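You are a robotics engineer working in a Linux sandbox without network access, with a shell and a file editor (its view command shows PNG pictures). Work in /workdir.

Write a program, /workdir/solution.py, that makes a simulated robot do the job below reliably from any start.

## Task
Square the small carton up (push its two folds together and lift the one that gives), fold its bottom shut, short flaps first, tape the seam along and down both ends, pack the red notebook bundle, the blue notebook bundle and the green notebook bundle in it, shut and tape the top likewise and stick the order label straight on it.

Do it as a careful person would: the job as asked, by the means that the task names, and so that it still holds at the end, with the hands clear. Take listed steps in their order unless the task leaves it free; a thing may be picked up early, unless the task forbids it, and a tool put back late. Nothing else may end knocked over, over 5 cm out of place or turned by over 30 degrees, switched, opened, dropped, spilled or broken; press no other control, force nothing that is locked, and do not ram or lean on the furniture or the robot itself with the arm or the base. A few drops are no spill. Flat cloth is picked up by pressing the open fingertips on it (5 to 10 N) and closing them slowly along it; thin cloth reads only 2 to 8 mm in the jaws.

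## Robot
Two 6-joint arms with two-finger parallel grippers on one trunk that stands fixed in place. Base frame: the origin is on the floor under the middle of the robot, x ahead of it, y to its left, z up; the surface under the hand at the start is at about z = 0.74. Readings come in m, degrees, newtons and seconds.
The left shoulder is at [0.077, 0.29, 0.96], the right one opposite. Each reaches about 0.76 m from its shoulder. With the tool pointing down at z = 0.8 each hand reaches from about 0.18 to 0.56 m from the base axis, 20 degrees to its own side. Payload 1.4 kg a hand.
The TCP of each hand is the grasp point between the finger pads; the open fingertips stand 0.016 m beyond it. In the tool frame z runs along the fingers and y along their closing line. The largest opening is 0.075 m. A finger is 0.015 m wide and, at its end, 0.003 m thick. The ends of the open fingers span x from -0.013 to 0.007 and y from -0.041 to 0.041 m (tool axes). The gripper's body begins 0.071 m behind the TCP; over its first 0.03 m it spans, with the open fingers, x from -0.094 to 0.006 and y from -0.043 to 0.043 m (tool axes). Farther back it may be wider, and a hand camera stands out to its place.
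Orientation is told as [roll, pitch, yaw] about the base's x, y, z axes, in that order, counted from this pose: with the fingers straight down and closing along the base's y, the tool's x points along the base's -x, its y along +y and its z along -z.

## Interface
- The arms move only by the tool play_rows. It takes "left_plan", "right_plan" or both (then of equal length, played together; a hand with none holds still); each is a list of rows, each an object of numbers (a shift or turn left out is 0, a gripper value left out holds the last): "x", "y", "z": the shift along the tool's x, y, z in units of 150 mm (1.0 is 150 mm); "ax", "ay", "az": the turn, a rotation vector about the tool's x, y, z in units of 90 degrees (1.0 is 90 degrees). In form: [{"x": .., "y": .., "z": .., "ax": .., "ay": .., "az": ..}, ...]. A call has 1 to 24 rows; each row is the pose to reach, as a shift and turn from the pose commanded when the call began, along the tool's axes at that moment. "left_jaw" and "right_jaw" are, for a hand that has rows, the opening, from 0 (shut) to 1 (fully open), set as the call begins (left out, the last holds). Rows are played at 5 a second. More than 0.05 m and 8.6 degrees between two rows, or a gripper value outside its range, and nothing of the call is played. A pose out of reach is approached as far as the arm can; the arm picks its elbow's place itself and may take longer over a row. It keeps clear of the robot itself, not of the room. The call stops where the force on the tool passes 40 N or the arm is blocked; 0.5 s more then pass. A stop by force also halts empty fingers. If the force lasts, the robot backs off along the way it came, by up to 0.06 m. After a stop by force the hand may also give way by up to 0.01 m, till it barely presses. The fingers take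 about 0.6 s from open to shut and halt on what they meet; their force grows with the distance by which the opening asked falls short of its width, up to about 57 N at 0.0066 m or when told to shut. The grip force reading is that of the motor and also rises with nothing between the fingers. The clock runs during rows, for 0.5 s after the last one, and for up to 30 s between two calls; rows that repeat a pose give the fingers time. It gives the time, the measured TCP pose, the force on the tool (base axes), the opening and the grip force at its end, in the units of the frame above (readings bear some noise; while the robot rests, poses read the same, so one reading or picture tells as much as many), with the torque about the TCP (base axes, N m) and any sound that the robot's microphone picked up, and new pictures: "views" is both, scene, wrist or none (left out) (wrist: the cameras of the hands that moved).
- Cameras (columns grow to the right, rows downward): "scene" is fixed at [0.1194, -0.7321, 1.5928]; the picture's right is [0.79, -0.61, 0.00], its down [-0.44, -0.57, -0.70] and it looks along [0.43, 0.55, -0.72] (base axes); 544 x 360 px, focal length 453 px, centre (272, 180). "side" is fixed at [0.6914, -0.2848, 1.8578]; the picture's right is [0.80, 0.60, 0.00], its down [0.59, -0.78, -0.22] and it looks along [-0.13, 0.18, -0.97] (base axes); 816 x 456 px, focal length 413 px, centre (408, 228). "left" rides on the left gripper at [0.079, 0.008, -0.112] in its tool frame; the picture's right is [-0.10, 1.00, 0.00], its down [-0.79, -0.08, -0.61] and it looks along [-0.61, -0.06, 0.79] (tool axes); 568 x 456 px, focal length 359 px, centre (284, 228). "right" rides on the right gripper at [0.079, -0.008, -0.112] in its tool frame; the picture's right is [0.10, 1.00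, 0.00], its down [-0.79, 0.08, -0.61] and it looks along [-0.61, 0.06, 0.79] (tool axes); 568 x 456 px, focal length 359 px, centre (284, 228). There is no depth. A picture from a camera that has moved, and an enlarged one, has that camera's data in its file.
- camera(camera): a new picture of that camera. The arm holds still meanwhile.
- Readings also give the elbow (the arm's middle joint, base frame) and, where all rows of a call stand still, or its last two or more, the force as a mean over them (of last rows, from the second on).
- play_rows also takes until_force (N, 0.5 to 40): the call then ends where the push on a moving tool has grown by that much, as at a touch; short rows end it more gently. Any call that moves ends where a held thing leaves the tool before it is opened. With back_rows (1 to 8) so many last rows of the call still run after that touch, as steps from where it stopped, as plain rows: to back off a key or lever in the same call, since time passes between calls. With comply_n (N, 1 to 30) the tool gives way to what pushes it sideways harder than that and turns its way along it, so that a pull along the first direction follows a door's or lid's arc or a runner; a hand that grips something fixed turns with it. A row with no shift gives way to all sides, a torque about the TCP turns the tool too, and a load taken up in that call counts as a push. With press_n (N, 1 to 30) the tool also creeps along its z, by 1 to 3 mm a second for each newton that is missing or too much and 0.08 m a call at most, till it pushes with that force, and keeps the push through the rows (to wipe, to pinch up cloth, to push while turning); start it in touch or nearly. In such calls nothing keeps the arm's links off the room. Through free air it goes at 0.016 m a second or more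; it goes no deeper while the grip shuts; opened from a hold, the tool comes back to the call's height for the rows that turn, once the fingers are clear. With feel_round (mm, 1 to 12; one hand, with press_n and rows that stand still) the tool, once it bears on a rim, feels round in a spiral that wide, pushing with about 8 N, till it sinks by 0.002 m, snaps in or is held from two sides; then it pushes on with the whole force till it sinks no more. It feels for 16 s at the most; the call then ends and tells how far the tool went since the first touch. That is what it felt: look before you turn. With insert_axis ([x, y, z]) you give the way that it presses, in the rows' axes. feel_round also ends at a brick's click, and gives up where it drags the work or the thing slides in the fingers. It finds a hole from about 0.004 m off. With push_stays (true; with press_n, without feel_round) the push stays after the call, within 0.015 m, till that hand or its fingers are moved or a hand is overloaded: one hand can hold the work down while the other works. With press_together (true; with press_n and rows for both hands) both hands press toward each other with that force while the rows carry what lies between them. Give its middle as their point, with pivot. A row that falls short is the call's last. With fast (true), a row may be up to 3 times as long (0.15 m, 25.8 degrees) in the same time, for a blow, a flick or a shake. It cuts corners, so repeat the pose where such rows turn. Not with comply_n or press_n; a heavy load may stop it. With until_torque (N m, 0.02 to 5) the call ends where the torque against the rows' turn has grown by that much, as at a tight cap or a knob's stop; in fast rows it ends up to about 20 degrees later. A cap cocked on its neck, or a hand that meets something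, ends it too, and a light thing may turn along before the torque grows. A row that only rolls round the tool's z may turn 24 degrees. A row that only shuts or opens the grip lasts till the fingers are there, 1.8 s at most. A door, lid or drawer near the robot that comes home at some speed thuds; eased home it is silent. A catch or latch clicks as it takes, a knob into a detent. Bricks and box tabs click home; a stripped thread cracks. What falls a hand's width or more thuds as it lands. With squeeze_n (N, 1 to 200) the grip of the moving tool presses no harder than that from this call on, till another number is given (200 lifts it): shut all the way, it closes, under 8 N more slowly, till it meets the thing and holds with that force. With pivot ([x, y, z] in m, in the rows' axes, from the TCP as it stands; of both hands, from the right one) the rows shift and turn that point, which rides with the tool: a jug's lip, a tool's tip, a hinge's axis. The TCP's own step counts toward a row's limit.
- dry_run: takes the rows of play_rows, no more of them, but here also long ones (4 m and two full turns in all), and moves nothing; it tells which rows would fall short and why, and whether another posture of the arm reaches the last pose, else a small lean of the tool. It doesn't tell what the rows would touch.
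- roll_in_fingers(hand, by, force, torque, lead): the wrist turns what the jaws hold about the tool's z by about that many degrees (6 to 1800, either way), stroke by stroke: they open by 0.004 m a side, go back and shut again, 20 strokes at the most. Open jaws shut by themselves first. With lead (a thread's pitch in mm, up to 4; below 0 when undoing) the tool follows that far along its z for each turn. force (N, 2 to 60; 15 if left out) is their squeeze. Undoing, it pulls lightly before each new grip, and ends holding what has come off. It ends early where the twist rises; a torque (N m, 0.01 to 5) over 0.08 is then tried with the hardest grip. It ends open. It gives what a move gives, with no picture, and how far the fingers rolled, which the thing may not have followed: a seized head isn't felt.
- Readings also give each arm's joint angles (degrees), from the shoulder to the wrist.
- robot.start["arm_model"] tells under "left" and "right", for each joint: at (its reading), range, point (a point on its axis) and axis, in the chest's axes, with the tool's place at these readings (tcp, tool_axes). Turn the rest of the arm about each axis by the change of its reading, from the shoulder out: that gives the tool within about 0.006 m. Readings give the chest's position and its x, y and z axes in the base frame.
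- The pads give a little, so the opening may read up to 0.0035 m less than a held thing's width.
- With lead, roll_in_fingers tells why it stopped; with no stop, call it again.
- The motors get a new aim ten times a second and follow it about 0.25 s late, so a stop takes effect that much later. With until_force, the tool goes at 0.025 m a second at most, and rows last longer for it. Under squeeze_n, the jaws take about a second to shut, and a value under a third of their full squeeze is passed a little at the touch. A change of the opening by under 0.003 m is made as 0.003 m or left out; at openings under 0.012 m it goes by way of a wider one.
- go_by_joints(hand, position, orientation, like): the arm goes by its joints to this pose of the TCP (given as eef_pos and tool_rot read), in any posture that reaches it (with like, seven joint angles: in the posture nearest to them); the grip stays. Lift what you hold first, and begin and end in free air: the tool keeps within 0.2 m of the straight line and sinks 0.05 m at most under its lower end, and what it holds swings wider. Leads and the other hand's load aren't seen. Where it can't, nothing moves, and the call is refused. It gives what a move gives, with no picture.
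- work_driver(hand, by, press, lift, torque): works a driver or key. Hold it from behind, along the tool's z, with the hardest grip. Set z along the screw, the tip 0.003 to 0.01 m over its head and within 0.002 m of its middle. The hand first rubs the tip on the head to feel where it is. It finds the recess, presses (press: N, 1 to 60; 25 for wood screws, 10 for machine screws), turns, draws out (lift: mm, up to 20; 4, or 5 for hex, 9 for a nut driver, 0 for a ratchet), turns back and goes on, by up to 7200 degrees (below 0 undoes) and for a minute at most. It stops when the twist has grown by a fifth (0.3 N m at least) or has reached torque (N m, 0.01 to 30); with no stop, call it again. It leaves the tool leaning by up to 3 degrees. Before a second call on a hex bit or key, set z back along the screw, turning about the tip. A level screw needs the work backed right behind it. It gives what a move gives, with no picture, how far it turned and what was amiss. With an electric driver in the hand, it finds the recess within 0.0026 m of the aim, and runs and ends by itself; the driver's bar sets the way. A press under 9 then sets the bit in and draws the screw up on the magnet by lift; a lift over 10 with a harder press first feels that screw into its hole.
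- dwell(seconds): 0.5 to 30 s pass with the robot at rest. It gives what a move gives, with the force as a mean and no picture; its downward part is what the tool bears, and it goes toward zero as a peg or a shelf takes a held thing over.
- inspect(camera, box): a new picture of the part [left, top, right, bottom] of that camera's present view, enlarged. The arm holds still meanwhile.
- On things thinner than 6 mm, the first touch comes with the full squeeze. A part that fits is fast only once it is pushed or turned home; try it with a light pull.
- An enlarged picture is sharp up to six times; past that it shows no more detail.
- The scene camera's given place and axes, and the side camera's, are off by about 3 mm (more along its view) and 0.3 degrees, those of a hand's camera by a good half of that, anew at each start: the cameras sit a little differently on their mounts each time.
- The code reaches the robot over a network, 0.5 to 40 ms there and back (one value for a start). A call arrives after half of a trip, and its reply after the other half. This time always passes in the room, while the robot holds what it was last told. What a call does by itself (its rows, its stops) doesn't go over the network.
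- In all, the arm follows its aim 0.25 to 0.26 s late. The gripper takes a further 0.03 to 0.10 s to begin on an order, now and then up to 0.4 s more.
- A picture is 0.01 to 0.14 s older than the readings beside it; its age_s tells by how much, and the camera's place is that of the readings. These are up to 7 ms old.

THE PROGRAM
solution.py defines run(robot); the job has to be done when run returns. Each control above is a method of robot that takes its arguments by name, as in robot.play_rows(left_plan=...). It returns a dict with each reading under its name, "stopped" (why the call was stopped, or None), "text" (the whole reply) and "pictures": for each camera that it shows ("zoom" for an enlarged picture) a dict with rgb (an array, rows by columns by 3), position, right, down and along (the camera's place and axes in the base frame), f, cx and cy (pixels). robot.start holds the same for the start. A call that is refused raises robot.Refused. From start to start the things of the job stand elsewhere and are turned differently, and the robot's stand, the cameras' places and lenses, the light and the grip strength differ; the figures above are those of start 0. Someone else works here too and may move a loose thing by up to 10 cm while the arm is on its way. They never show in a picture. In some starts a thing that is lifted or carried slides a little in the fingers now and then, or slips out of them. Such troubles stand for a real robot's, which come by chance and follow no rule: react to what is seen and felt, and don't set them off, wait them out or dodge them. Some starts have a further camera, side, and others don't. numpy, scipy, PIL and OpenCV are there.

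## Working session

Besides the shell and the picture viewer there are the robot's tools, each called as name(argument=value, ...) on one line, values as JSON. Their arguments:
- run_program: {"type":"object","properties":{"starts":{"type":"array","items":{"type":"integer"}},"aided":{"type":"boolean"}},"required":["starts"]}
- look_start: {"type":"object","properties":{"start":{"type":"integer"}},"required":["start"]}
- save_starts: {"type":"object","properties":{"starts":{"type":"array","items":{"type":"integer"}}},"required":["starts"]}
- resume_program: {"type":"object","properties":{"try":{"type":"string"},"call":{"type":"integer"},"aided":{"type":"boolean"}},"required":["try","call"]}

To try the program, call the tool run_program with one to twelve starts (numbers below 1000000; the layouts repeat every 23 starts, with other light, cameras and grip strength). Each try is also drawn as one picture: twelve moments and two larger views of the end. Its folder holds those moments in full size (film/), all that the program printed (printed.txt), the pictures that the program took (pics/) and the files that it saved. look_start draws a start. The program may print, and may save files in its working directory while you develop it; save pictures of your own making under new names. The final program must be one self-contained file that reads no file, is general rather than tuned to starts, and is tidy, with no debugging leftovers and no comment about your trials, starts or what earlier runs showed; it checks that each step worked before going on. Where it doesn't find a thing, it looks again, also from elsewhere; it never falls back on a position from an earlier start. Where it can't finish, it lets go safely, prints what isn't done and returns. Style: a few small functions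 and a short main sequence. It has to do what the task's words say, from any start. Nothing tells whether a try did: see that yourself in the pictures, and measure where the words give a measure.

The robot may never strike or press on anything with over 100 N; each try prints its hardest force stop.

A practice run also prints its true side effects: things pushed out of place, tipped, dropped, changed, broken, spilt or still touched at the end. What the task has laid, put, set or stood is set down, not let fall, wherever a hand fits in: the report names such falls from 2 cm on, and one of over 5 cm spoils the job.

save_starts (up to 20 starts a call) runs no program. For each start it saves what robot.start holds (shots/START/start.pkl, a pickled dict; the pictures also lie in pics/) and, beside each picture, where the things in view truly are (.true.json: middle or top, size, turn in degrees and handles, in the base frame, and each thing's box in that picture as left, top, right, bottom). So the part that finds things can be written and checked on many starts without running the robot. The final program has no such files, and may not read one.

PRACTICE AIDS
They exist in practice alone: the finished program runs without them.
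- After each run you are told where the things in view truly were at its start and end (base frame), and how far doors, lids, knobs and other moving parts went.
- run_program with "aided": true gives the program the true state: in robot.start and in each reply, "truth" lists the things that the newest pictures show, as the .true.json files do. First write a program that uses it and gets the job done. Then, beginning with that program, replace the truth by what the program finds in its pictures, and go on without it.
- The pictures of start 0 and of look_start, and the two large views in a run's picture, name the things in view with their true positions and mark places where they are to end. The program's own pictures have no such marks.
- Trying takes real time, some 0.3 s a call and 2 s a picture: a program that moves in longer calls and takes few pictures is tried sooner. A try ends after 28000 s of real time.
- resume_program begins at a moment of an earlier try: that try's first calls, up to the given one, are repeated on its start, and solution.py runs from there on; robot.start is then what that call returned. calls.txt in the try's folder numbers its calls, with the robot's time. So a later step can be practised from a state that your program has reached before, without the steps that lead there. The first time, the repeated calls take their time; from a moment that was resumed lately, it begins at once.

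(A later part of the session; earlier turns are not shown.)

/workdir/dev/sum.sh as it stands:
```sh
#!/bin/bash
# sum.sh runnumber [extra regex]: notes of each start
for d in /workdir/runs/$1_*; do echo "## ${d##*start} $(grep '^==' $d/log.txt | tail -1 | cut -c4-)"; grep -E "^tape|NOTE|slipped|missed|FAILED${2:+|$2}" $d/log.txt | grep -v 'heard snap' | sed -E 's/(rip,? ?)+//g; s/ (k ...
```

run_program(starts=[117,118,119,120,121,122,123,129], aided=true)

```text
start 117: the program ran to its end; ended at 1243 s after 755 calls; force stops 0; side effects: none; picture: runs/080_start117/film.png
truly, at the start (base frame, m): small carton middle [0.435, -0.145, 0.742], turned -90.0 degrees; notebook bundle middle [0.307, 0.012, 0.786], turned 97.0 degrees; small carton inside top [0.385, -0.145, 0.823], turned -90.0 degrees; notebook bundle middle [0.405, 0.132, 0.786], turned -90.0 degrees; notebook bundle middle [0.492, 0.283, 0.786], turned 27.0 degrees; order label middle [0.59, 0.1, 0.815], turned -90.0 degrees; small carton left bottom flap middle [0.343, -0.115, 0.748], turned to 0.0 degrees (shut 90.0, open 0.0); small carton front bottom flap middle [0.339, -0.145, 0.742], turned to 0.0 degrees (shut 90.0, open 0.0); small carton left wall middle [0.435, -0.115, 0.748], turned to 2.0 degrees (shut 90.0, open 0.0); small carton back bottom flap middle [0.339, -0.305, 0.751], turned to 0.0 degrees (shut 90.0, open 0.0); small carton back wall middle [0.435, -0.305, 0.751], turned to 178.0 degrees (shut 90.0, open 0.0); small carton left top flap middle [0.527, -0.115, 0.748], turned to 0.0 degrees (shut 90.0, open 0.0); small carton front top flap middle [0.531, -0.145, 0.742], turned to 0.0 degrees (shut 90.0, open 0.0); small carton back top flap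 middle [0.531, -0.305, 0.751], turned to 0.0 degrees (shut 90.0, open 0.0); label feeder middle [0.616, 0.1, 0.777], turned -90.0 degrees
truly, at the end (base frame, m): small carton middle [0.495, -0.22, 0.797], turned -78.0 degrees; notebook bundle middle [0.423, -0.289, 0.793], turned 100.0 degrees; small carton inside top [0.415, -0.237, 0.748], turned -78.0 degrees; notebook bundle middle [0.409, -0.236, 0.79], turned -77.0 degrees; notebook bundle middle [0.4, -0.183, 0.793], turned 101.0 degrees; order label middle [0.444, -0.234, 0.855], turned -168.0 degrees; small carton right top flap middle [0.43, -0.309, 0.849], turned to 89.9 degrees (shut 90.0, open 0.0); small carton back top flap middle [0.376, -0.25, 0.853], turned to 90.2 degrees (shut 90.0, open 0.0); small carton right wall middle [0.439, -0.349, 0.797], turned to 88.4 degrees (shut 90.0, open 0.0); small carton back wall middle [0.336, -0.259, 0.797], turned to 91.6 degrees (shut 90.0, open 0.0); small carton front top flap middle [0.455, -0.228, 0.853], turned to 90.2 degrees (shut 90.0, open 0.0); red tape gun middle [0.47, -0.567, 0.769], turned 11.0 degrees; small carton left top flap middle [0.401, -0.17, 0.849], turned to 89.9 degrees (shut 90.0, open 0.0); small carton back bottom flap middle [0.376, -0.25, 0.742], turned to 90.0 degrees (shut 90.0, open 0.0); small carton front bottom flap middle [0.455, -0.228, 0.742], turned to 90.0 degrees (shut 90.0, open 0.0); small carton left wall middle [0.391, -0.13, 0.797], turned to 88.4 degrees (shut 90.0, open 0.0)
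truly, parts that move: small carton left bottom flap turns from 90 (shut) to 0 (open) degrees: 0 at the start, -0.1 to 114.4 on the way, 89.7 at the end; small carton front bottom flap turns from 90 (shut) to 0 (open) degrees: 0 at the start, 0 to 90.3 on the way, 90 at the end; small carton left wall turns from 90 (shut) to 0 (open) degrees: 2 at the start, 2 to 135 on the way, 88.4 at the end; small carton back bottom flap turns from 90 (shut) to 0 (open) degrees: 0 at the start, 0 to 90.3 on the way, 90 at the end; small carton back wall turns from 90 (shut) to 0 (open) degrees: 178 at the start, 45 to 178 on the way, 91.6 at the end; small carton left top flap turns from 90 (shut) to 0 (open) degrees: 0 at the start, -1.2 to 95.6 on the way, 89.9 at the end; small carton front top flap turns from 90 (shut) to 0 (open) degrees: 0 at the start, 0 to 90.3 on the way, 90.2 at the end; small carton back top flap turns from 90 (shut) to 0 (open) degrees: 0 at the start, -4.4 to 90.3 on the way, 90.2 at the end

start 118: the program ran to its end; ended at 1019 s after 606 calls; force stops 0; side effects: none; picture: runs/080_start118/film.png
truly, at the start (base frame, m): small carton middle [0.455, -0.178, 0.742], turned -93.0 degrees; notebook bundle middle [0.375, 0.051, 0.786], turned -70.0 degrees; small carton inside top [0.406, -0.175, 0.823], turned -93.0 degrees; notebook bundle middle [0.306, 0.208, 0.786], turned 155.0 degrees; notebook bundle middle [0.445, 0.23, 0.786], turned -161.0 degrees; order label middle [0.584, 0.155, 0.815], turned -55.0 degrees; small carton left bottom flap middle [0.365, -0.143, 0.748], turned to 0.0 degrees (shut 90.0, open 0.0); small carton front bottom flap middle [0.359, -0.173, 0.742], turned to 0.0 degrees (shut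 90.0, open 0.0); small carton left wall middle [0.457, -0.147, 0.748], turned to 2.0 degrees (shut 90.0, open 0.0); small carton back bottom flap middle [0.352, -0.333, 0.751], turned to 0.0 degrees (shut 90.0, open 0.0); small carton right bottom flap middle [0.355, -0.363, 0.745], turned to -0.0 degrees (shut 90.0, open 0.0); small carton back wall middle [0.448, -0.337, 0.751], turned to 178.0 degrees (shut 90.0, open 0.0); small carton left top flap middle [0.549, -0.152, 0.748], turned to 0.0 degrees (shut 90.0, open 0.0); small carton front top flap middle [0.552, -0.182, 0.742], turned to 0.0 degrees (shut 90.0, open 0.0); small carton right wall middle [0.447, -0.368, 0.745], turned to 2.0 degrees (shut 90.0, open 0.0); label feeder middle [0.605, 0.17, 0.777], turned -55.0 degrees
truly, at the end (base frame, m): small carton middle [0.288, -0.16, 0.876], turned -88.0 degrees; notebook bundle middle [0.329, 0.35, 0.786], turned -90.0 degrees; small carton inside top [0.37, -0.157, 0.926], turned -88.0 degrees; notebook bundle middle [0.306, 0.208, 0.786], turned 155.0 degrees; notebook bundle middle [0.445, 0.23, 0.786], turned -161.0 degrees; order label middle [0.584, 0.155, 0.815], turned -55.0 degrees; small carton left bottom flap middle [0.366, -0.09, 0.928], turned to 89.7 degrees (shut 90.0, open 0.0); small carton right bottom flap middle [0.374, -0.232, 0.928], turned to 89.7 degrees (shut 90.0, open 0.0); small carton left wall middle [0.367, -0.049, 0.876], turned to 87.6 degrees (shut 90.0, open 0.0); small carton right wall middle [0.374, -0.273, 0.876], turned to 87.6 degrees (shut 90.0, open 0.0); small carton front bottom flap middle [0.329, -0.159, 0.932], turned to 89.9 degrees (shut 90.0, open 0.0); small carton back bottom flap middle [0.412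, -0.163, 0.932], turned to 90.0 degrees (shut 90.0, open 0.0); small carton left top flap middle [0.366, -0.049, 0.784], turned to -0.0 degrees (shut 90.0, open 0.0); small carton back wall middle [0.452, -0.161, 0.876], turned to 92.4 degrees (shut 90.0, open 0.0); small carton right top flap middle [0.373, -0.273, 0.784], turned to -1.3 degrees (shut 90.0, open 0.0); small carton front top flap middle [0.288, -0.16, 0.78], turned to -0.1 degrees (shut 90.0, open 0.0)
truly, parts that move: small carton left bottom flap turns from 90 (shut) to 0 (open) degrees: 0 at the start, -0.3 to 115 on the way, 89.7 at the end; small carton front bottom flap turns from 90 (shut) to 0 (open) degrees: 0 at the start, 0 to 90.3 on the way, 89.9 at the end; small carton left wall turns from 90 (shut) to 0 (open) degrees: 2 at the start, 2 to 135 on the way, 87.6 at the end; small carton back bottom flap turns from 90 (shut) to 0 (open) degrees: 0 at the start, 0 to 90.3 on the way, 90 at the end; small carton right bottom flap turns from 90 (shut) to 0 (open) degrees: -0 at the start, -0.1 to 114.1 on the way, 89.7 at the end; small carton back wall turns from 90 (shut) to 0 (open) degrees: 178 at the start, 45 to 178 on the way, 92.4 at the end; small carton left top flap turns from 90 (shut) to 0 (open) degrees: 0 at the start, 0 to 0 on the way, -0 at the end; small carton front top flap turns from 90 (shut) to 0 (open) degrees: 0 at the start, -2.1 to 2.4 on the way, -0.1 at the end
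FAILED Failed('the tape does not hold') ['steps', 'tape_bottom', 'tape'] 1546

start 119: the program ran to its end; ended at 1180 s after 733 calls; force stops 0; side effects: none; picture: runs/080_start119/film.png
truly, at the start (base frame, m): small carton middle [0.455, -0.148, 0.742], turned -94.0 degrees; notebook bundle middle [0.396, 0.149, 0.786], turned -160.0 degrees; small carton inside top [0.405, -0.145, 0.823], turned -94.0 degrees; notebook bundle middle [0.471, 0.311, 0.786], turned -108.0 degrees; notebook bundle middle [0.591, 0.198, 0.786], turned -87.0 degrees; order label middle [0.64, 0.1, 0.815], turned -90.0 degrees; small carton left bottom flap middle [0.364, -0.112, 0.748], turned to 0.0 degrees (shut 90.0, open 0.0); small carton front bottom flap middle [0.358, -0.142, 0.742], turned to 0.0 degrees (shut 90.0, open 0.0); small carton left wall middle [0.457, -0.118, 0.748], turned to 2.0 degrees (shut 90.0, open 0.0); small carton back bottom flap middle [0.348, -0.301, 0.751], turned to 0.0 degrees (shut 90.0, open 0.0); small carton right bottom flap middle [0.35, -0.332, 0.745], turned to -0.0 degrees (shut 90.0, open 0.0); small carton left top flap middle [0.549, -0.124, 0.748], turned to 0.0 degrees (shut 90.0, open 0.0); small carton back wall middle [0.444, -0.308, 0.751], turned to 178.0 degrees (shut 90.0, open 0.0); small carton front top flap middle [0.551, -0.155, 0.742], turned to 0.0 degrees (shut 90.0, open 0.0); small carton right wall middle [0.442, -0.338, 0.745], turned to 2.0 degrees (shut 90.0, open 0.0); label feeder middle [0.666, 0.1, 0.777], turned -90.0 degrees
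truly, at the end (base frame, m): small carton middle [0.49, -0.221, 0.797], turned -77.0 degrees; notebook bundle middle [0.417, -0.295, 0.793], turned -78.0 degrees; small carton inside top [0.411, -0.24, 0.748], turned -77.0 degrees; notebook bundle middle [0.401, -0.188, 0.793], turned -78.0 degrees; order label middle [0.445, -0.241, 0.855], turned -168.0 degrees; small carton right top flap middle [0.426, -0.311, 0.849], turned to 89.9 degrees (shut 90.0, open 0.0); small carton back top flap middle [0.372, -0.253, 0.853], turned to 90.2 degrees (shut 90.0, open 0.0); small carton right wall middle [0.436, -0.351, 0.797], turned to 88.4 degrees (shut 90.0, open 0.0); small carton back wall middle [0.332, -0.263, 0.797], turned to 91.6 degrees (shut 90.0, open 0.0); small carton front top flap middle [0.451, -0.23, 0.853], turned to 90.2 degrees (shut 90.0, open 0.0); small carton left top flap middle [0.396, -0.172, 0.849], turned to 89.9 degrees (shut 90.0, open 0.0); small carton back bottom flap middle [0.372, -0.253, 0.742], turned to 90.0 degrees (shut 90.0, open 0.0); red tape gun middle [0.515, -0.567, 0.769], turned 10.0 degrees; small carton front bottom flap middle [0.451, -0.23, 0.742], turned to 90.0 degrees (shut 90.0, open 0.0); small carton left wall middle [0.386, -0.133, 0.797], turned to 88.4 degrees (shut 90.0, open 0.0); small carton left bottom flap middle [0.396, -0.172, 0.745], turned to 89.7 degrees (shut 90.0, open 0.0)
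truly, parts that move: small carton left bottom flap turns from 90 (shut) to 0 (open) degrees: 0 at the start, -0.2 to 114.1 on the way, 89.7 at the end; small carton front bottom flap turns from 90 (shut) to 0 (open) degrees: 0 at the start, 0 to 90.3 on the way, 90 at the end; small carton left wall turns from 90 (shut) to 0 (open) degrees: 2 at the start, 2 to 135 on the way, 88.4 at the end; small carton back bottom flap turns from 90 (shut) to 0 (open) degrees: 0 at the start, 0 to 90.3 on the way, 90 at the end; small carton right bottom flap turns from 90 (shut) to 0 (open) degrees: -0 at the start, -0 to 114.8 on the way, 89.7 at the end; small carton left top flap turns from 90 (shut) to 0 (open) degrees: 0 at the start, 0 to 95.5 on the way, 89.9 at the end; small carton back wall turns from 90 (shut) to 0 (open) degrees: 178 at the start, 45 to 178 on the way, 91.6 at the end; small carton front top flap turns from 90 (shut) to 0 (open) degrees: 0 at the start, -1.4 to 90.3 on the way, 90.2 at the end

start 120: the program ran to its end; ended at 347 s after 237 calls; force stops 1, the hardest at 41 N; side effects: order carton back bottom is still touched; order carton front top is still touched; picture: runs/080_start120/film.png
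truly, at the start (base frame, m): small carton middle [0.47, -0.159, 0.742], turned -86.0 degrees; notebook bundle middle [0.351, 0.031, 0.786], turned 10.0 degrees; small carton inside top [0.421, -0.162, 0.823], turned -86.0 degrees; notebook bundle middle [0.39, 0.181, 0.786], turned -175.0 degrees; notebook bundle middle [0.502, 0.194, 0.786], turned -68.0 degrees; order label middle [0.552, 0.049, 0.815], turned -72.0 degrees; small carton left bottom flap middle [0.376, -0.135, 0.748], turned to 0.0 degrees (shut 90.0, open 0.0); small carton front bottom flap middle [0.374, -0.166, 0.742], turned to 0.0 degrees (shut 90.0, open 0.0); small carton left wall middle [0.468, -0.129, 0.748], turned to 2.0 degrees (shut 90.0, open 0.0); small carton back bottom flap middle [0.385, -0.325, 0.751], turned to 0.0 degrees (shut 90.0, open 0.0); small carton back wall middle [0.482, -0.318, 0.751], turned to 178.0 degrees (shut 90.0, open 0.0); small carton left top flap middle [0.56, -0.122, 0.748], turned to 0.0 degrees (shut 90.0, open 0.0); small carton front top flap middle [0.566, -0.152, 0.742], turned to 0.0 degrees (shut 90.0, open 0.0); label feeder middle [0.576, 0.057, 0.777], turned -72.0 degrees; small carton back top flap middle [0.578, -0.311, 0.751], turned to 0.0 degrees (shut 90.0, open 0.0)
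truly, at the end (base frame, m): small carton middle [0.188, -0.05, 0.949], turned -128.0 degrees; notebook bundle middle [0.507, 0.306, 0.786], turned 90.0 degrees; small carton inside top [0.27, -0.074, 0.992], turned -128.0 degrees; notebook bundle middle [0.338, 0.231, 0.786], turned -175.0 degrees; notebook bundle middle [0.502, 0.194, 0.786], turned -68.0 degrees; order label middle [0.552, 0.049, 0.815], turned -72.0 degrees; small carton right bottom flap middle [0.24, -0.109, 1.053], turned to 59.8 degrees (shut 90.0, open 0.0); small carton back bottom flap middle [0.357, -0.096, 1.028], turned to -3.4 degrees (shut 90.0, open 0.0); small carton right wall middle [0.201, -0.168, 1.015], turned to 92.7 degrees (shut 90.0, open 0.0); small carton back wall middle [0.324, -0.141, 0.95], turned to 87.3 degrees (shut 90.0, open 0.0); small carton front bottom flap middle [0.217, -0.002, 1.027], turned to -3.3 degrees (shut 90.0, open 0.0); small carton left bottom flap middle [0.318, -0.013, 0.963], turned to 60.9 degrees (shut 90.0, open 0.0); small carton right top flap middle [0.171, -0.212, 0.939], turned to 0.9 degrees (shut 90.0, open 0.0); small carton back top flap middle [0.293, -0.188, 0.872], turned to -0.1 degrees (shut 90.0, open 0.0); small carton left wall middle [0.312, -0.024, 0.885], turned to 92.7 degrees (shut 90.0, open 0.0); small carton front top flap middle [0.17, -0.104, 0.874], turned to 22.0 degrees (shut 90.0, open 0.0)
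truly, parts that move: small carton left bottom flap turns from 90 (shut) to 0 (open) degrees: 0 at the start, 0 to 115.2 on the way, 60.9 at the end; small carton front bottom flap turns from 90 (shut) to 0 (open) degrees: 0 at the start, -11.5 to 0.1 on the way, -3.3 at the end; small carton left wall turns from 90 (shut) to 0 (open) degrees: 2 at the start, 2 to 135 on the way, 92.7 at the end; small carton back bottom flap turns from 90 (shut) to 0 (open) degrees: 0 at the start, -3.4 to 54.3 on the way, -3.4 at the end; small carton back wall turns from 90 (shut) to 0 (open) degrees: 178 at the start, 45 to 178 on the way, 87.3 at the end; small carton left top flap turns from 90 (shut) to 0 (open) degrees: 0 at the start, -0.3 to 0 on the way, -0.3 at the end; small carton front top flap turns from 90 (shut) to 0 (open) degrees: 0 at the start, -0.8 to 22 on the way, 22 at the end; small carton back top flap turns from 90 (shut) to 0 (open) degrees: 0 at the start, -5.7 to 9 on the way, -0.1 at the end
FAILED Failed('the carton does not stand as it should') ['steps', 'shut_flaps', 'expect_carton'] 1098

start 121: the program ran to its end; ended at 1046 s after 644 calls; force stops 0; side effects: none; picture: runs/080_start121/film.png
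truly, at the start (base frame, m): small carton middle [0.435, -0.145, 0.742], turned -90.0 degrees; notebook bundle middle [0.331, 0.02, 0.786], turned 106.0 degrees; small carton inside top [0.385, -0.145, 0.823], turned -90.0 degrees; notebook bundle middle [0.458, 0.102, 0.786], turned -155.0 degrees; notebook bundle middle [0.408, 0.259, 0.786], turned -111.0 degrees; order label middle [0.59, 0.1, 0.815], turned -90.0 degrees; small carton left bottom flap middle [0.343, -0.115, 0.748], turned to 0.0 degrees (shut 90.0, open 0.0); small carton front bottom flap middle [0.339, -0.145, 0.742], turned to 0.0 degrees (shut 90.0, open 0.0); small carton left wall middle [0.435, -0.115, 0.748], turned to 2.0 degrees (shut 90.0, open 0.0); small carton back bottom flap middle [0.339, -0.305, 0.751], turned to 0.0 degrees (shut 90.0, open 0.0); small carton back wall middle [0.435, -0.305, 0.751], turned to 178.0 degrees (shut 90.0, open 0.0); small carton left top flap middle [0.527, -0.115, 0.748], turned to 0.0 degrees (shut 90.0, open 0.0); small carton front top flap middle [0.531, -0.145, 0.742], turned to 0.0 degrees (shut 90.0, open 0.0); small carton back top flap middle [0.531, -0.305, 0.751], turned to 0.0 degrees (shut 90.0, open 0.0); label feeder middle [0.616, 0.1, 0.777], turned -90.0 degrees
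truly, at the end (base frame, m): small carton middle [0.496, -0.223, 0.797], turned -78.0 degrees; notebook bundle middle [0.428, -0.296, 0.793], turned 101.0 degrees; small carton inside top [0.416, -0.241, 0.748], turned -78.0 degrees; notebook bundle middle [0.41, -0.243, 0.79], turned -75.0 degrees; notebook bundle middle [0.398, -0.191, 0.793], turned -79.0 degrees; order label middle [0.45, -0.235, 0.855], turned -169.0 degrees; small carton right top flap middle [0.431, -0.312, 0.849], turned to 89.9 degrees (shut 90.0, open 0.0); small carton back top flap middle [0.377, -0.254, 0.853], turned to 90.2 degrees (shut 90.0, open 0.0); small carton right wall middle [0.441, -0.352, 0.797], turned to 88.4 degrees (shut 90.0, open 0.0); small carton back wall middle [0.337, -0.262, 0.797], turned to 91.6 degrees (shut 90.0, open 0.0); small carton front top flap middle [0.456, -0.232, 0.853], turned to 90.2 degrees (shut 90.0, open 0.0); red tape gun middle [0.468, -0.566, 0.769], turned 11.0 degrees; small carton left top flap middle [0.402, -0.173, 0.849], turned to 89.9 degrees (shut 90.0, open 0.0); small carton back bottom flap middle [0.377, -0.254, 0.742], turned to 90.0 degrees (shut 90.0, open 0.0); small carton front bottom flap middle [0.456, -0.232, 0.742], turned to 90.0 degrees (shut 90.0, open 0.0); small carton left wall middle [0.393, -0.133, 0.797], turned to 88.4 degrees (shut 90.0, open 0.0)
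truly, parts that move: small carton left bottom flap turns from 90 (shut) to 0 (open) degrees: 0 at the start, -0.1 to 116.1 on the way, 89.7 at the end; small carton front bottom flap turns from 90 (shut) to 0 (open) degrees: 0 at the start, 0 to 90.3 on the way, 90 at the end; small carton left wall turns from 90 (shut) to 0 (open) degrees: 2 at the start, 2 to 135 on the way, 88.4 at the end; small carton back bottom flap turns from 90 (shut) to 0 (open) degrees: 0 at the start, 0 to 90.3 on the way, 90 at the end; small carton back wall turns from 90 (shut) to 0 (open) degrees: 178 at the start, 45 to 178 on the way, 91.6 at the end; small carton left top flap turns from 90 (shut) to 0 (open) degrees: 0 at the start, 0 to 95.6 on the way, 89.9 at the end; small carton front top flap turns from 90 (shut) to 0 (open) degrees: 0 at the start, -1.5 to 90.3 on the way, 90.2 at the end; small carton back top flap turns from 90 (shut) to 0 (open) degrees: 0 at the start, -4.3 to 90.3 on the way, 90.2 at the end

start 122: the program ran to its end; ended at 1170 s after 722 calls; force stops 0; side effects: none; picture: runs/080_start122/film.png
truly, at the start (base frame, m): small carton middle [0.489, -0.076, 0.742], turned -89.0 degrees; notebook bundle middle [0.475, 0.105, 0.786], turned -87.0 degrees; small carton inside top [0.439, -0.077, 0.823], turned -89.0 degrees; notebook bundle middle [0.399, 0.255, 0.786], turned -104.0 degrees; notebook bundle middle [0.488, 0.391, 0.786], turned 44.0 degrees; order label middle [0.672, 0.199, 0.815], turned -95.0 degrees; small carton left bottom flap middle [0.396, -0.047, 0.748], turned to 0.0 degrees (shut 90.0, open 0.0); small carton front bottom flap middle [0.392, -0.077, 0.742], turned to 0.0 degrees (shut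 90.0, open 0.0); small carton back bottom flap middle [0.395, -0.237, 0.751], turned to 0.0 degrees (shut 90.0, open 0.0); small carton left wall middle [0.488, -0.046, 0.748], turned to 2.0 degrees (shut 90.0, open 0.0); small carton back wall middle [0.491, -0.236, 0.751], turned to 178.0 degrees (shut 90.0, open 0.0); small carton left top flap middle [0.581, -0.044, 0.748], turned to 0.0 degrees (shut 90.0, open 0.0); small carton front top flap middle [0.585, -0.074, 0.742], turned to 0.0 degrees (shut 90.0, open 0.0); small carton back top flap middle [0.588, -0.234, 0.751], turned to 0.0 degrees (shut 90.0, open 0.0)
truly, at the end (base frame, m): small carton middle [0.499, -0.227, 0.797], turned -78.0 degrees; notebook bundle middle [0.423, -0.297, 0.793], turned -79.0 degrees; small carton inside top [0.419, -0.244, 0.748], turned -78.0 degrees; notebook bundle middle [0.4, -0.191, 0.793], turned 101.0 degrees; order label middle [0.459, -0.239, 0.855], turned -168.0 degrees; small carton right top flap middle [0.433, -0.316, 0.849], turned to 89.9 degrees (shut 90.0, open 0.0); small carton back top flap middle [0.379, -0.256, 0.853], turned to 90.1 degrees (shut 90.0, open 0.0); small carton right wall middle [0.442, -0.355, 0.797], turned to 88.4 degrees (shut 90.0, open 0.0); small carton back wall middle [0.34, -0.265, 0.797], turned to 91.6 degrees (shut 90.0, open 0.0); small carton front top flap middle [0.459, -0.235, 0.853], turned to 90.2 degrees (shut 90.0, open 0.0); small carton left top flap middle [0.406, -0.176, 0.849], turned to 89.9 degrees (shut 90.0, open 0.0); small carton back bottom flap middle [0.379, -0.256, 0.742], turned to 90.0 degrees (shut 90.0, open 0.0); red tape gun middle [0.573, -0.429, 0.769], turned 9.0 degrees; small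 carton front bottom flap middle [0.459, -0.235, 0.742], turned to 90.0 degrees (shut 90.0, open 0.0); small carton left wall middle [0.396, -0.136, 0.797], turned to 88.4 degrees (shut 90.0, open 0.0); small carton left bottom flap middle [0.406, -0.176, 0.745], turned to 89.7 degrees (shut 90.0, open 0.0)
truly, parts that move: small carton left bottom flap turns from 90 (shut) to 0 (open) degrees: 0 at the start, 0 to 114 on the way, 89.7 at the end; small carton front bottom flap turns from 90 (shut) to 0 (open) degrees: 0 at the start, 0 to 90.3 on the way, 90 at the end; small carton back bottom flap turns from 90 (shut) to 0 (open) degrees: 0 at the start, 0 to 90.3 on the way, 90 at the end; small carton left wall turns from 90 (shut) to 0 (open) degrees: 2 at the start, 2 to 135 on the way, 88.4 at the end; small carton back wall turns from 90 (shut) to 0 (open) degrees: 178 at the start, 45 to 178 on the way, 91.6 at the end; small carton left top flap turns from 90 (shut) to 0 (open) degrees: 0 at the start, -1 to 95.7 on the way, 89.9 at the end; small carton front top flap turns from 90 (shut) to 0 (open) degrees: 0 at the start, -1.4 to 90.3 on the way, 90.2 at the end; small carton back top flap turns from 90 (shut) to 0 (open) degrees: 0 at the start, -5.7 to 90.3 on the way, 90.1 at the end

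start 123: the program ran to its end; ended at 1053 s after 661 calls; force stops 0; side effects: order carton back top is still touched; picture: runs/080_start123/film.png
truly, at the start (base frame, m): small carton middle [0.432, -0.101, 0.742], turned -98.0 degrees; notebook bundle middle [0.52, 0.083, 0.786], turned 98.0 degrees; small carton inside top [0.383, -0.094, 0.823], turned -98.0 degrees; notebook bundle middle [0.449, 0.367, 0.786], turned 124.0 degrees; notebook bundle middle [0.48, 0.21, 0.786], turned -33.0 degrees; order label middle [0.661, 0.195, 0.815], turned -80.0 degrees; small carton left bottom flap middle [0.344, -0.059, 0.748], turned to 0.0 degrees (shut 90.0, open 0.0); small carton front bottom flap middle [0.337, -0.088, 0.742], turned to 0.0 degrees (shut 90.0, open 0.0); small carton back bottom flap middle [0.315, -0.246, 0.751], turned to 0.0 degrees (shut 90.0, open 0.0); small carton left wall middle [0.436, -0.071, 0.748], turned to 2.0 degrees (shut 90.0, open 0.0); small carton back wall middle [0.41, -0.259, 0.751], turned to 178.0 degrees (shut 90.0, open 0.0); small carton left top flap middle [0.528, -0.084, 0.748], turned to 0.0 degrees (shut 90.0, open 0.0); small carton front top flap middle [0.527, -0.114, 0.742], turned to 0.0 degrees (shut 90.0, open 0.0); small carton back top flap middle [0.506, -0.273, 0.751], turned to 0.0 degrees (shut 90.0, open 0.0)
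truly, at the end (base frame, m): small carton middle [0.294, 0.264, 0.814], turned -27.0 degrees; notebook bundle middle [0.335, 0.188, 0.837], turned 153.0 degrees; notebook bundle middle [0.289, 0.209, 0.85], turned 153.0 degrees; notebook bundle middle [0.252, 0.231, 0.867], turned -27.0 degrees; order label middle [0.661, 0.195, 0.815], turned -80.0 degrees; small carton back top flap middle [0.317, 0.169, 0.999], turned to -43.3 degrees (shut 90.0, open 0.0); small carton back wall middle [0.276, 0.144, 0.923], turned to 91.6 degrees (shut 90.0, open 0.0); small carton right top flap middle [0.375, 0.202, 0.886], turned to 83.1 degrees (shut 90.0, open 0.0); small carton left top flap middle [0.253, 0.264, 0.925], turned to 87.6 degrees (shut 90.0, open 0.0); small carton back bottom flap middle [0.253, 0.143, 0.858], turned to 89.9 degrees (shut 90.0, open 0.0); small carton front top flap middle [0.337, 0.296, 0.889], turned to 33.7 degrees (shut 90.0, open 0.0); small carton right wall middle [0.38, 0.155, 0.835], turned to 88.4 degrees (shut 90.0, open 0.0); small carton left wall middle [0.191, 0.253, 0.902], turned to 88.4 degrees (shut 90.0, open 0.0); small carton left bottom flap middle [0.199, 0.208, 0.854], turned to 89.7 degrees (shut 90.0, open 0.0); small carton front bottom flap middle [0.26, 0.205, 0.804], turned to 89.9 degrees (shut 90.0, open 0.0); label feeder middle [0.686, 0.199, 0.777], turned -80.0 degrees
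truly, parts that move: small carton left bottom flap turns from 90 (shut) to 0 (open) degrees: 0 at the start, 0 to 114.3 on the way, 89.7 at the end; small carton front bottom flap turns from 90 (shut) to 0 (open) degrees: 0 at the start, 0 to 90.3 on the way, 89.9 at the end; small carton back bottom flap turns from 90 (shut) to 0 (open) degrees: 0 at the start, 0 to 90.3 on the way, 89.9 at the end; small carton left wall turns from 90 (shut) to 0 (open) degrees: 2 at the start, 2 to 135 on the way, 88.4 at the end; small carton back wall turns from 90 (shut) to 0 (open) degrees: 178 at the start, 45 to 178 on the way, 91.6 at the end; small carton left top flap turns from 90 (shut) to 0 (open) degrees: 0 at the start, -0.1 to 95.6 on the way, 87.6 at the end; small carton front top flap turns from 90 (shut) to 0 (open) degrees: 0 at the start, -1.7 to 73.6 on the way, 33.7 at the end; small carton back top flap turns from 90 (shut) to 0 (open) degrees: 0 at the start, -43.3 to 90.3 on the way, -43.3 at the end
FAILED Failed('the carton does not stand as it should') ['steps', 'tape_top', 'tape', 'expect_carton'] 1098

start 129: the program ran to its end; ended at 521 s after 326 calls; force stops 0; side effects: bundle red on the floor; order carton front bottom is still touched; picture: runs/080_start129/film.png
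truly, at the start (base frame, m): small carton middle [0.506, -0.133, 0.742], turned -69.0 degrees; notebook bundle middle [0.481, 0.057, 0.786], turned -80.0 degrees; small carton inside top [0.46, -0.15, 0.823], turned -69.0 degrees; notebook bundle middle [0.51, 0.155, 0.786], turned -96.0 degrees; notebook bundle middle [0.504, 0.302, 0.786], turned 67.0 degrees; order label middle [0.777, 0.134, 0.815], turned -112.0 degrees; small carton left bottom flap middle [0.409, -0.137, 0.748], turned to 0.0 degrees (shut 90.0, open 0.0); small carton front bottom flap middle [0.416, -0.167, 0.742], turned to 0.0 degrees (shut 90.0, open 0.0); small carton left wall middle [0.495, -0.104, 0.748], turned to 2.0 degrees (shut 90.0, open 0.0); small carton back bottom flap middle [0.473, -0.316, 0.751], turned to 0.0 degrees (shut 90.0, open 0.0); small carton left top flap middle [0.582, -0.072, 0.748], turned to 0.0 degrees (shut 90.0, open 0.0); small carton front top flap middle [0.596, -0.098, 0.742], turned to 0.0 degrees (shut 90.0, open 0.0); small carton back wall middle [0.563, -0.282, 0.751], turned to 178.0 degrees (shut 90.0, open 0.0)
truly, at the end (base frame, m): small carton middle [0.222, 0.239, 0.983], turned -60.0 degrees; notebook bundle middle [0.174, 0.266, 0.022], turned -149.0 degrees; small carton inside top [0.304, 0.241, 1.032], turned -60.0 degrees; notebook bundle middle [0.512, 0.175, 0.786], turned -112.0 degrees; notebook bundle middle [0.504, 0.302, 0.786], turned 67.0 degrees; order label middle [0.777, 0.134, 0.815], turned -112.0 degrees; small carton front bottom flap middle [0.245, 0.184, 1.057], turned to 12.7 degrees (shut 90.0, open 0.0); small carton right bottom flap middle [0.333, 0.189, 0.992], turned to 86.2 degrees (shut 90.0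, open 0.0); small carton back bottom flap middle [0.361, 0.24, 1.069], turned to 38.9 degrees (shut 90.0, open 0.0); small carton right wall middle [0.34, 0.196, 0.924], turned to 89.8 degrees (shut 90.0, open 0.0); small carton left bottom flap middle [0.277, 0.286, 1.08], turned to 85.9 degrees (shut 90.0, open 0.0); small carton back wall middle [0.371, 0.304, 1.005], turned to 90.2 degrees (shut 90.0, open 0.0); small carton left wall middle [0.253, 0.348, 1.063], turned to 89.8 degrees (shut 90.0, open 0.0); small carton front top flap middle [0.207, 0.299, 0.908], turned to -1.4 degrees (shut 90.0, open 0.0); small carton right top flap middle [0.326, 0.253, 0.853], turned to -0.1 degrees (shut 90.0, open 0.0); small carton back top flap middle [0.354, 0.362, 0.931], turned to 4.3 degrees (shut 90.0, open 0.0)
truly, parts that move: small carton left bottom flap turns from 90 (shut) to 0 (open) degrees: 0 at the start, 0 to 117.5 on the way, 85.9 at the end; small carton front bottom flap turns from 90 (shut) to 0 (open) degrees: 0 at the start, 0 to 90.3 on the way, 12.7 at the end; small carton left wall turns from 90 (shut) to 0 (open) degrees: 2 at the start, 2 to 135 on the way, 89.8 at the end; small carton back bottom flap turns from 90 (shut) to 0 (open) degrees: 0 at the start, 0 to 75 on the way, 38.9 at the end; small carton left top flap turns from 90 (shut) to 0 (open) degrees: 0 at the start, 0 to 1.1 on the way, 1.1 at the end; small carton front top flap turns from 90 (shut) to 0 (open) degrees: 0 at the start, -11.7 to 1.7 on the way, -1.4 at the end; small carton back wall turns from 90 (shut) to 0 (open) degrees: 178 at the start, 45 to 178 on the way, 90.2 at the end; small carton back top flap turns from 90 (shut) to 0 (open) degrees: 0 at the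 start, -4.7 to 15.7 on the way, 4.3 at the end
FAILED Failed('the carton does not stand as it should') ['steps', 'tape_bottom', 'tape', 'expect_carton'] 1098
```

```bash
cd /workdir && W=230 dev/sum.sh 080 'feeder|labelled|fallen|drag'
```

```text
## 117 11 put_gun_back 1210
tape [0.305 0.268 0.248 0.27 0.357 0.167] snap
 NOTE 834 heard snap,
tape [0.21 0.227 0.225 0.247 0.132 0.013] 
 NOTE 1000 heard snap, snap,
 NOTE 1024 heard snap,
tape [0.225 0.226 0.229 0.238 0.127 0.339] snap
feeder 0.99179286 0.00432
feeder 0.46515518 0.3723
labelled [(0, 0.71), (-1, 0.7), (-8, 0.0), (-1, 0.72)]
## 118 5 tape_bottom 328
tape [ 0.006 -0.001 -0.019 -0.009 0.449 0.016] 
tape [ 0.007 -0.007 -0.018 -0.012 0.433 0.057] 
tape [ 0.001 -0.011 -0.014 0.007 0.447 0.009] 
tape [ 0.01 -0.014 -0.011 -0.001 0.463 0.041] 
FAILED Failed('the tape does not hold') ['steps', 'tape_bottom', 'tape'] 1546
## 119 11 put_gun_back 1148
tape [0.374 0.361 0.33 0.352 0.339 0.377] 
 NOTE 703 stopped in row 3 (left h the held thing left the tool; the commanded pose is now the measured one stopped in row 3 (left hand): the held thing left the tool; the commanded pose is now the measured one
tape [0.327 0.328 0.339 0.346 0.316 0.071] ktf=90 ftf=90
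 NOTE 969 heard snap,
tape [0.321 0.331 0.329 0.349 0.31 0.341] snap ktf=90 ftf=90
feeder 0.9905293 0.006923 ktf=90 ftf=90 ltf=90
feeder 0.40168798 0.2611 ktf=90 ftf=90 ltf=90
labelled [(-1, 0.65), (-2, 0.44), (0, 0.78), (0, 0.74)] ktf=90 ftf=90
## 120 4 shut_flaps 290
 NOTE 330 stopped in row 11 (left the held thing left the tool; the commanded pose is now the measured one stopped in row 11 (left hand): the held thing left the tool; the commanded pose is now the measured one
 NOTE 335 stopped in row 19 (right the force on the tool passed its limit at 41 N (the readings are from after the stop); the commanded pose is now the measured one stopped in row 19 (right hand): the force on the tool passed its 
FAILED Failed('the carton does not stand as it should') ['steps', 'shut_flaps', 'expect_carton'] 1098
## 121 11 put_gun_back 1014
tape [0.337 0.322 0.302 0.328 0.35 0.246] 
 NOTE 726 stopped in row 4 (left h the held thing left the tool; the commanded pose is now the measured one stopped in row 4 (left hand): the held thing left the tool; the commanded pose is now the measured one
tape [0.347 0.321 0.295 0.299 0.295 0.224] snap
feeder 0.902613 0.007187
feeder 0.4481569 0.3778
labelled [(-1, 0.54), (-2, 0.63), (-1, 0.47), (-1, 0.72)]
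## 122 11 put_gun_back 1136
missed 0.0749 [ 0.49 -0.156 0.746] (1.0, 0) l [0.342 0.16 0.928] e[-8. -1. 1.] F[-0. 2. -3.] r [ 0.543 -0.453 0.77 ] e[10. -3. 17.] F[-9. -2. 19.]
slipped [ 0.49 -0.156 0.746] (1.0, 0) l [0.342 0.16 0.928] e[-8. -1. 1.] F[-0. 2. -3.] r [ 0.543 -0.453 0.77 ] e[10. -3. 17.] F[-9. -2. 19.]
fallen 0.83 0.79 [ 0.49 -0.156 0.746] (1.0, 0) l [0.342 0.16 0.928] e[-8. -1. 1.] F[ 0. 1. -1.] r [ 0.469 -0.29 1.051] e[2. 0. 4.] F[-0. -1. -1.]
fallen 0.79 0.78 [ 0.49 -0.156 0.746] (1.0, 0) l [0.342 0.16 0.928] e[-8. -1. 1.] F[ 0. 1. -2.] r [ 0.419 -0.412 1.038] e[-0. 0. 3.] F[-0. -0. -1.]
fallen 0.80 0.78 [ 0.49 -0.156 0.746] (1.0, 0) l [0.342 0.16 0.928] e[-8. -1. 1.] F[ 1. 1. -2.] r [ 0.423 -0.414 1.039] e[ 4. -2. 4.] F[ 4. -2. 2.]
tape [0.269 0.263 0.246 0.224 0.314 0.167] snap
 NOTE 951 heard snap,
tape [0.272 0.283 0.277 0.285 0.256 0.299] snap
feeder 0.9843566 0.006076
feeder 0.3910012 0.223
labelled [(2, 0.46), (0, 0.49), (-8, 0.0), (1, 0.7)]
## 123 9 tape_top 890
tape [-0.015 0. -0.016 0.01 0.442 0.009] 
tape [0.251 0.307 0.273 0.234 0.404 0.12 ] 
FAILED Failed('the carton does not stand as it should') ['steps', 'tape_top', 'tape', 'expect_carton'] 1098
## 129 5 tape_bottom 338
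 NOTE 109 heard thud
 NOTE 112 right hand out of reach, row 9 (row 9: the arm is stretched; short by 0.011 m and 2.0 degrees)
fallen 0.85 0.83
FAILED Failed('the carton does not stand as it should') ['steps', 'tape_bottom', 'tape', 'expect_carton'] 1098
```

```bash
cd /workdir && grep -E "^(wall|top|far|edge|cut|tape|==)|NOTE|calibrate" runs/080_start118/log.txt | cut -c1-220 | sed -n 1,45p; echo; grep -E "^(wall|top|far|edge|cut|tape|==)|NOTE" runs/080_start121/log.txt | cut -c1-220 | sed -n 6,18p
```

```text
== 0 survey 0
  calibrate 58s [ 0.449 -0.259 -2.465] 1.8930776072818836
== 1 make_room 84
== 2 square_up 109
== 3 stand_upside_down 209
== 4 shut_flaps 272
== 5 tape_bottom 328
wall aim [  -0. -126.  -58.] read [   7. -128.  -59.] true [   5. -128.  -58.] n [-1.   -0.01 -0.06] lean 3 c [ -1.  -1. -58.] kbf=90 fbf=90 lbf=90 lw=87 rbf=90 
wall aim [  -0. -126.  -35.] read [   4. -128.  -37.] true [   1. -126.  -35.] n [-1.   -0.   -0.05] lean 3 c [ -1.  -1. -58.] kbf=90 fbf=90 lbf=90 lw=87 rbf=90 rip
wall aim [  -0. -126.  -12.] read [   4. -128.  -14.] true [   1. -126.  -12.] n [-1.   -0.   -0.05] lean 3 c [ -1.  -1. -58.] kbf=90 fbf=90 lbf=90 lw=87 rbf=90 rip
top aim [ -0. -60.  12.] read [ -25. -123.  -24.] true [ -30. -125.  -24.] n [-1.    0.05  0.04] lean 10 c [ -1.  -1. -58.] kbf=90 fbf=90 lbf=90 lw=87 rbf=90 rip
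  NOTE 408 heard snap None
far aim [ 0. 98. 12.] read [-68.  40.  -1.] true [-72.  37.  -1.] n [-0.98  0.15  0.13] lean 49 c [ 25. 130. -59.] kbf=90 ktf=-14 fbf=90 lbf=89 lw=87 rbf=89 snap
edge aim [  0. 132. -25.] read [ 14. 115.  10.] true [ 14. 114.  13.] n [-0.99 -0.01 -0.12] lean 51 c [ 25. 130. -58.] kbf=90 ktf=-14 fbf=90 lbf=89 lw=87 rbf=89 
wall aim [ -0. 126. -26.] read [-25.  69.   8.] true [-27.  65.  12.] n [-0.99  0.1  -0.04] lean 54 c [ 25. 130. -58.] kbf=90 ktf=-14 fbf=90 lbf=89 lw=87 rbf=89 
wall aim [ -0. 126. -46.] read [-33.  66. -18.] true [-36.  63. -13.] n [-0.99  0.11 -0.01] lean 54 c [ 25. 188. -58.] kbf=90 ktf=-14 fbf=90 lbf=89 lw=87 rbf=89 
wall aim [ -0. 126. -66.] read [-32.  65. -34.] true [-35.  61. -28.] n [-0.99  0.11 -0.03] lean 54 c [ 25. 248. -58.] kbf=90 ktf=-14 fbf=90 lbf=89 lw=87 rbf=89 
cut aim [ 30. 216. -70.] read [  5. 166. -70.] true [  3. 158. -67.] n [-1.    0.09 -0.01] lean 23 c [ 28. 307. -58.] kbf=90 ktf=-11 fbf=90 lbf=89 lw=87 rbf=89 
tape [ 0.006 -0.001 -0.019 -0.009  0.449  0.016]  kbf=90 fbf=89 lbf=89 lw=87 rbf=89 [ 0.368 -0.16   0.876] (2.0, 90) l [0.308 0.033 1.074] e[-3.  1. -2.] F[-3.  3. -4.] r [ 0.295 -0.358  1.075] e[ 0. -0.  0.] F[2. 0. 0.]
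wall aim [  -0. -126.  -58.] read [  10. -127.  -58.] true [   2. -127.  -57.] n [-1.   -0.01 -0.04] lean 3 c [ -3.  -2. -58.] kbf=90 fbf=90 lbf=90 lw=87 rbf=90 
wall aim [  -0. -126.  -35.] read [   7. -128.  -37.] true [  -1. -126.  -35.] n [-1.   -0.02 -0.04] lean 4 c [ -3.  -2. -58.] kbf=90 fbf=90 lbf=90 lw=87 rbf=90 rip
wall aim [  -0. -126.  -12.] read [   8. -128.  -13.] true [   0. -128.  -11.] n [-1.   -0.02 -0.04] lean 4 c [ -3.  -2. -58.] kbf=90 fbf=90 lbf=90 lw=87 rbf=90 rip
top aim [  0. -60.  12.] read [ -11. -125.  -13.] true [ -19. -125.  -12.] n [-1.    0.05  0.02] lean 11 c [ -3.  -1. -58.] kbf=90 fbf=90 lbf=90 lw=87 rbf=90 rip
  NOTE 574 heard snap None
far aim [ 0. 98. 12.] read [-67.  41.  -2.] true [-75.  38.  -0.] n [-0.98  0.15  0.14] lean 50 c [ 22. 133. -59.] kbf=90 ktf=-16 fbf=89 lbf=89 lw=87 rbf=89 snap
edge aim [ -0. 132. -25.] read [ 17. 120.   9.] true [ 12. 119.  13.] n [-0.99 -0.02 -0.1 ] lean 51 c [ 22. 133. -59.] kbf=90 ktf=-16 fbf=90 lbf=89 lw=87 rbf=89 
wall aim [  0. 126. -26.] read [-21.  69.   8.] true [-28.  67.  11.] n [-0.99  0.12 -0.03] lean 54 c [ 22. 133. -59.] kbf=90 ktf=-16 fbf=90 lbf=89 lw=87 rbf=89 
wall aim [  0. 126. -46.] read [-29.  68. -18.] true [-36.  65. -14.] n [-0.99  0.11  0.  ] lean 54 c [ 22. 190. -59.] kbf=90 ktf=-16 fbf=90 lbf=89 lw=87 rbf=89 
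wall aim [  0. 126. -66.] read [-28.  68. -34.] true [-34.  65. -28.] n [-0.99  0.12 -0.03] lean 54 c [ 22. 249. -59.] kbf=90 ktf=-16 fbf=90 lbf=89 lw=87 rbf=89 
cut aim [ 30. 216. -70.] read [  8. 164. -67.] true [  1. 157. -64.] n [-1.    0.09  0.  ] lean 24 c [ 22. 307. -59.] kbf=90 ktf=-16 fbf=90 lbf=89 lw=87 rbf=89 
tape [ 0.007 -0.007 -0.018 -0.012  0.433  0.057]  kbf=90 fbf=89 lbf=89 lw=87 rbf=89 [ 0.369 -0.16   0.876] (2.0, 90) l [0.307 0.034 1.076] e[-3.  1.  0.] F[-3.  4. -3.] r [ 0.294 -0.358  1.075] e[-1. -1. -0.] F[ 2. -2.  
wall aim [   0. -126.  -58.] read [   7. -126.  -58.] true [   2. -125.  -54.] n [-1.   -0.02 -0.05] lean 3 c [ -2.  -0. -58.] kbf=90 fbf=90 lbf=90 lw=87 rbf=90 rip
wall aim [   0. -126.  -35.] read [   6. -127.  -38.] true [   1. -126.  -33.] n [-1.   -0.02 -0.04] lean 3 c [ -2.  -1. -58.] kbf=90 fbf=90 lbf=90 lw=87 rbf=90 rip
wall aim [   0. -126.  -12.] read [   7. -126.  -11.] true [   2. -126.   -7.] n [-1.   -0.01 -0.04] lean 4 c [ -2.  -1. -58.] kbf=90 fbf=90 lbf=90 lw=87 rbf=90 
top aim [  0. -60.  12.] read [ -18. -123.  -21.] true [ -25. -126.  -20.] n [-1.    0.05  0.04] lean 11 c [ -2.  -1. -58.] kbf=90 fbf=90 lbf=90 lw=87 rbf=90 rip
  NOTE 740 heard snap None
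far aim [-0. 98. 12.] read [-65.  48.  -1.] true [-69.  47.   1.] n [-0.98  0.13  0.14] lean 49 c [ 38. 131. -60.] kbf=90 ktf=-20 fbf=90 lbf=89 lw=87 rbf=89 snap
edge aim [  0. 132. -25.] read [ 16. 121.   8.] true [ 12. 121.  12.] n [-1.   -0.01 -0.08] lean 51 c [ 38. 131. -60.] kbf=90 ktf=-20 fbf=90 lbf=89 lw=87 rbf=89 
wall aim [  0. 126. -26.] read [-22.  70.   7.] true [-27.  69.  11.] n [-0.99  0.12 -0.01] lean 54 c [ 38. 131. -60.] kbf=90 ktf=-20 fbf=90 lbf=89 lw=87 rbf=89 
wall aim [  0. 126. -46.] read [-28.  67. -16.] true [-34.  65.  -9.] n [-0.99  0.13 -0.01] lean 54 c [ 38. 187. -60.] kbf=90 ktf=-20 fbf=90 lbf=89 lw=87 rbf=89 
wall aim [  0. 126. -66.] read [-27.  65. -32.] true [-33.  64. -24.] n [-0.99  0.12 -0.01] lean 54 c [ 38. 246. -60.] kbf=90 ktf=-20 fbf=90 lbf=89 lw=87 rbf=89 
cut aim [ 30. 216. -70.] read [  7. 165. -67.] true [  1. 158. -62.] n [-1.    0.08  0.02] lean 24 c [ 38. 306. -60.] kbf=90 ktf=-20 fbf=90 lbf=89 lw=87 rbf=89 
tape [ 0.001 -0.011 -0.014  0.007  0.447  0.009]  kbf=90 fbf=89 lbf=89 lw=87 rbf=89 [ 0.369 -0.163  0.876] (2.0, 90) l [0.308 0.034 1.074] e[-3.  2. -2.] F[-3.  4. -5.] r [ 0.295 -0.357  1.076] e[-0.  0.  1.] F[3. 0. 0.]
wall aim [  -0. -126.  -58.] read [   8. -126.  -59.] true [   3. -126.  -55.] n [-1.   -0.02 -0.05] lean 3 c [ -5.   1. -58.] kbf=90 fbf=90 lbf=90 lw=87 rbf=90 rip
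wall aim [   0. -126.  -35.] read [   8. -126.  -40.] true [   1. -126.  -35.] n [-1.   -0.01 -0.04] lean 3 c [ -5.   1. -58.] kbf=90 fbf=90 lbf=90 lw=87 rbf=90 rip

== 5 tape_bottom 346
wall aim [  -0. -126.  -58.] read [   8. -134.  -56.] true [  11. -132.  -49.] n [-1.   -0.01 -0.05] lean 4 c [ -0.  -7. -58.] kbf=90 fbf=90 lbf=90 lw=87 rbf=90 rip
wall aim [  -0. -126.  -35.] read [   7. -134.  -35.] true [  11. -132.  -27.] n [-1.   -0.   -0.05] lean 4 c [ -0.  -7. -58.] kbf=90 fbf=90 lbf=90 lw=87 rbf=90 rip
wall aim [  -0. -126.  -12.] read [  10. -130.   -5.] true [  14. -129.    4.] n [-1.   -0.01 -0.06] lean 4 c [ -0.  -7. -58.] kbf=90 fbf=90 lbf=90 lw=87 rbf=90 rip
top aim [  0. -60.  12.] read [  4. -46.   7.] true [  5. -42.  14.] n [-1.   -0.03 -0.03] lean 1 c [ -0.  -7. -58.] kbf=90 fbf=90 lbf=90 lw=87 rbf=90 rip
far aim [ 0. 98. 12.] read [ 11. 102.  10.] true [ 11. 103.  14.] n [-1.   -0.03 -0.05] lean 40 c [ -0.  -7. -58.] kbf=90 fbf=90 lbf=90 lw=87 rbf=90 rip, rip, rip
edge aim [  0. 132. -25.] read [  5. 130. -24.] true [  7. 133. -19.] n [-1.   -0.02 -0.05] lean 47 c [ -0.  -7. -58.] kbf=90 fbf=90 lbf=90 lw=87 rbf=90 
wall aim [  0. 126. -26.] read [ -2. 110. -21.] true [  0. 112. -16.] n [-1.    0.02 -0.05] lean 47 c [  3. -15. -58.] kbf=90 fbf=90 lbf=90 lw=87 rbf=90 rip
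wall aim [  0. 126. -46.] read [  9. 123. -39.] true [ 12. 126. -33.] n [-1.   -0.03 -0.07] lean 45 c [  4.  -1. -58.] kbf=90 fbf=90 lbf=90 lw=87 rbf=90 rip
wall aim [  0. 126. -66.] read [ 10. 125. -60.] true [ 13. 128. -55.] n [-1.   -0.03 -0.07] lean 45 c [  4.   1. -58.] kbf=90 fbf=90 lbf=90 lw=87 rbf=90 
  NOTE 443 heard snap None
cut aim [ 30. 216. -70.] read [ 32. 212. -71.] true [ 35. 214. -65.] n [-1.   -0.01 -0.05] lean 16 c [  4.   2. -58.] kbf=90 fbf=90 lbf=90 lw=87 rbf=90 snap
tape [0.337 0.322 0.302 0.328 0.35  0.246]  kbf=90 fbf=90 lbf=89 lw=87 rbf=89 [ 0.376 -0.161  0.876] (3.0, 90) l [0.308 0.032 1.074] e[-2. -0. -2.] F[-4.  3. -4.] r [ 0.294 -0.357  1.076] e[-1. -0.  1.] F[-1.  1. -4.]
```

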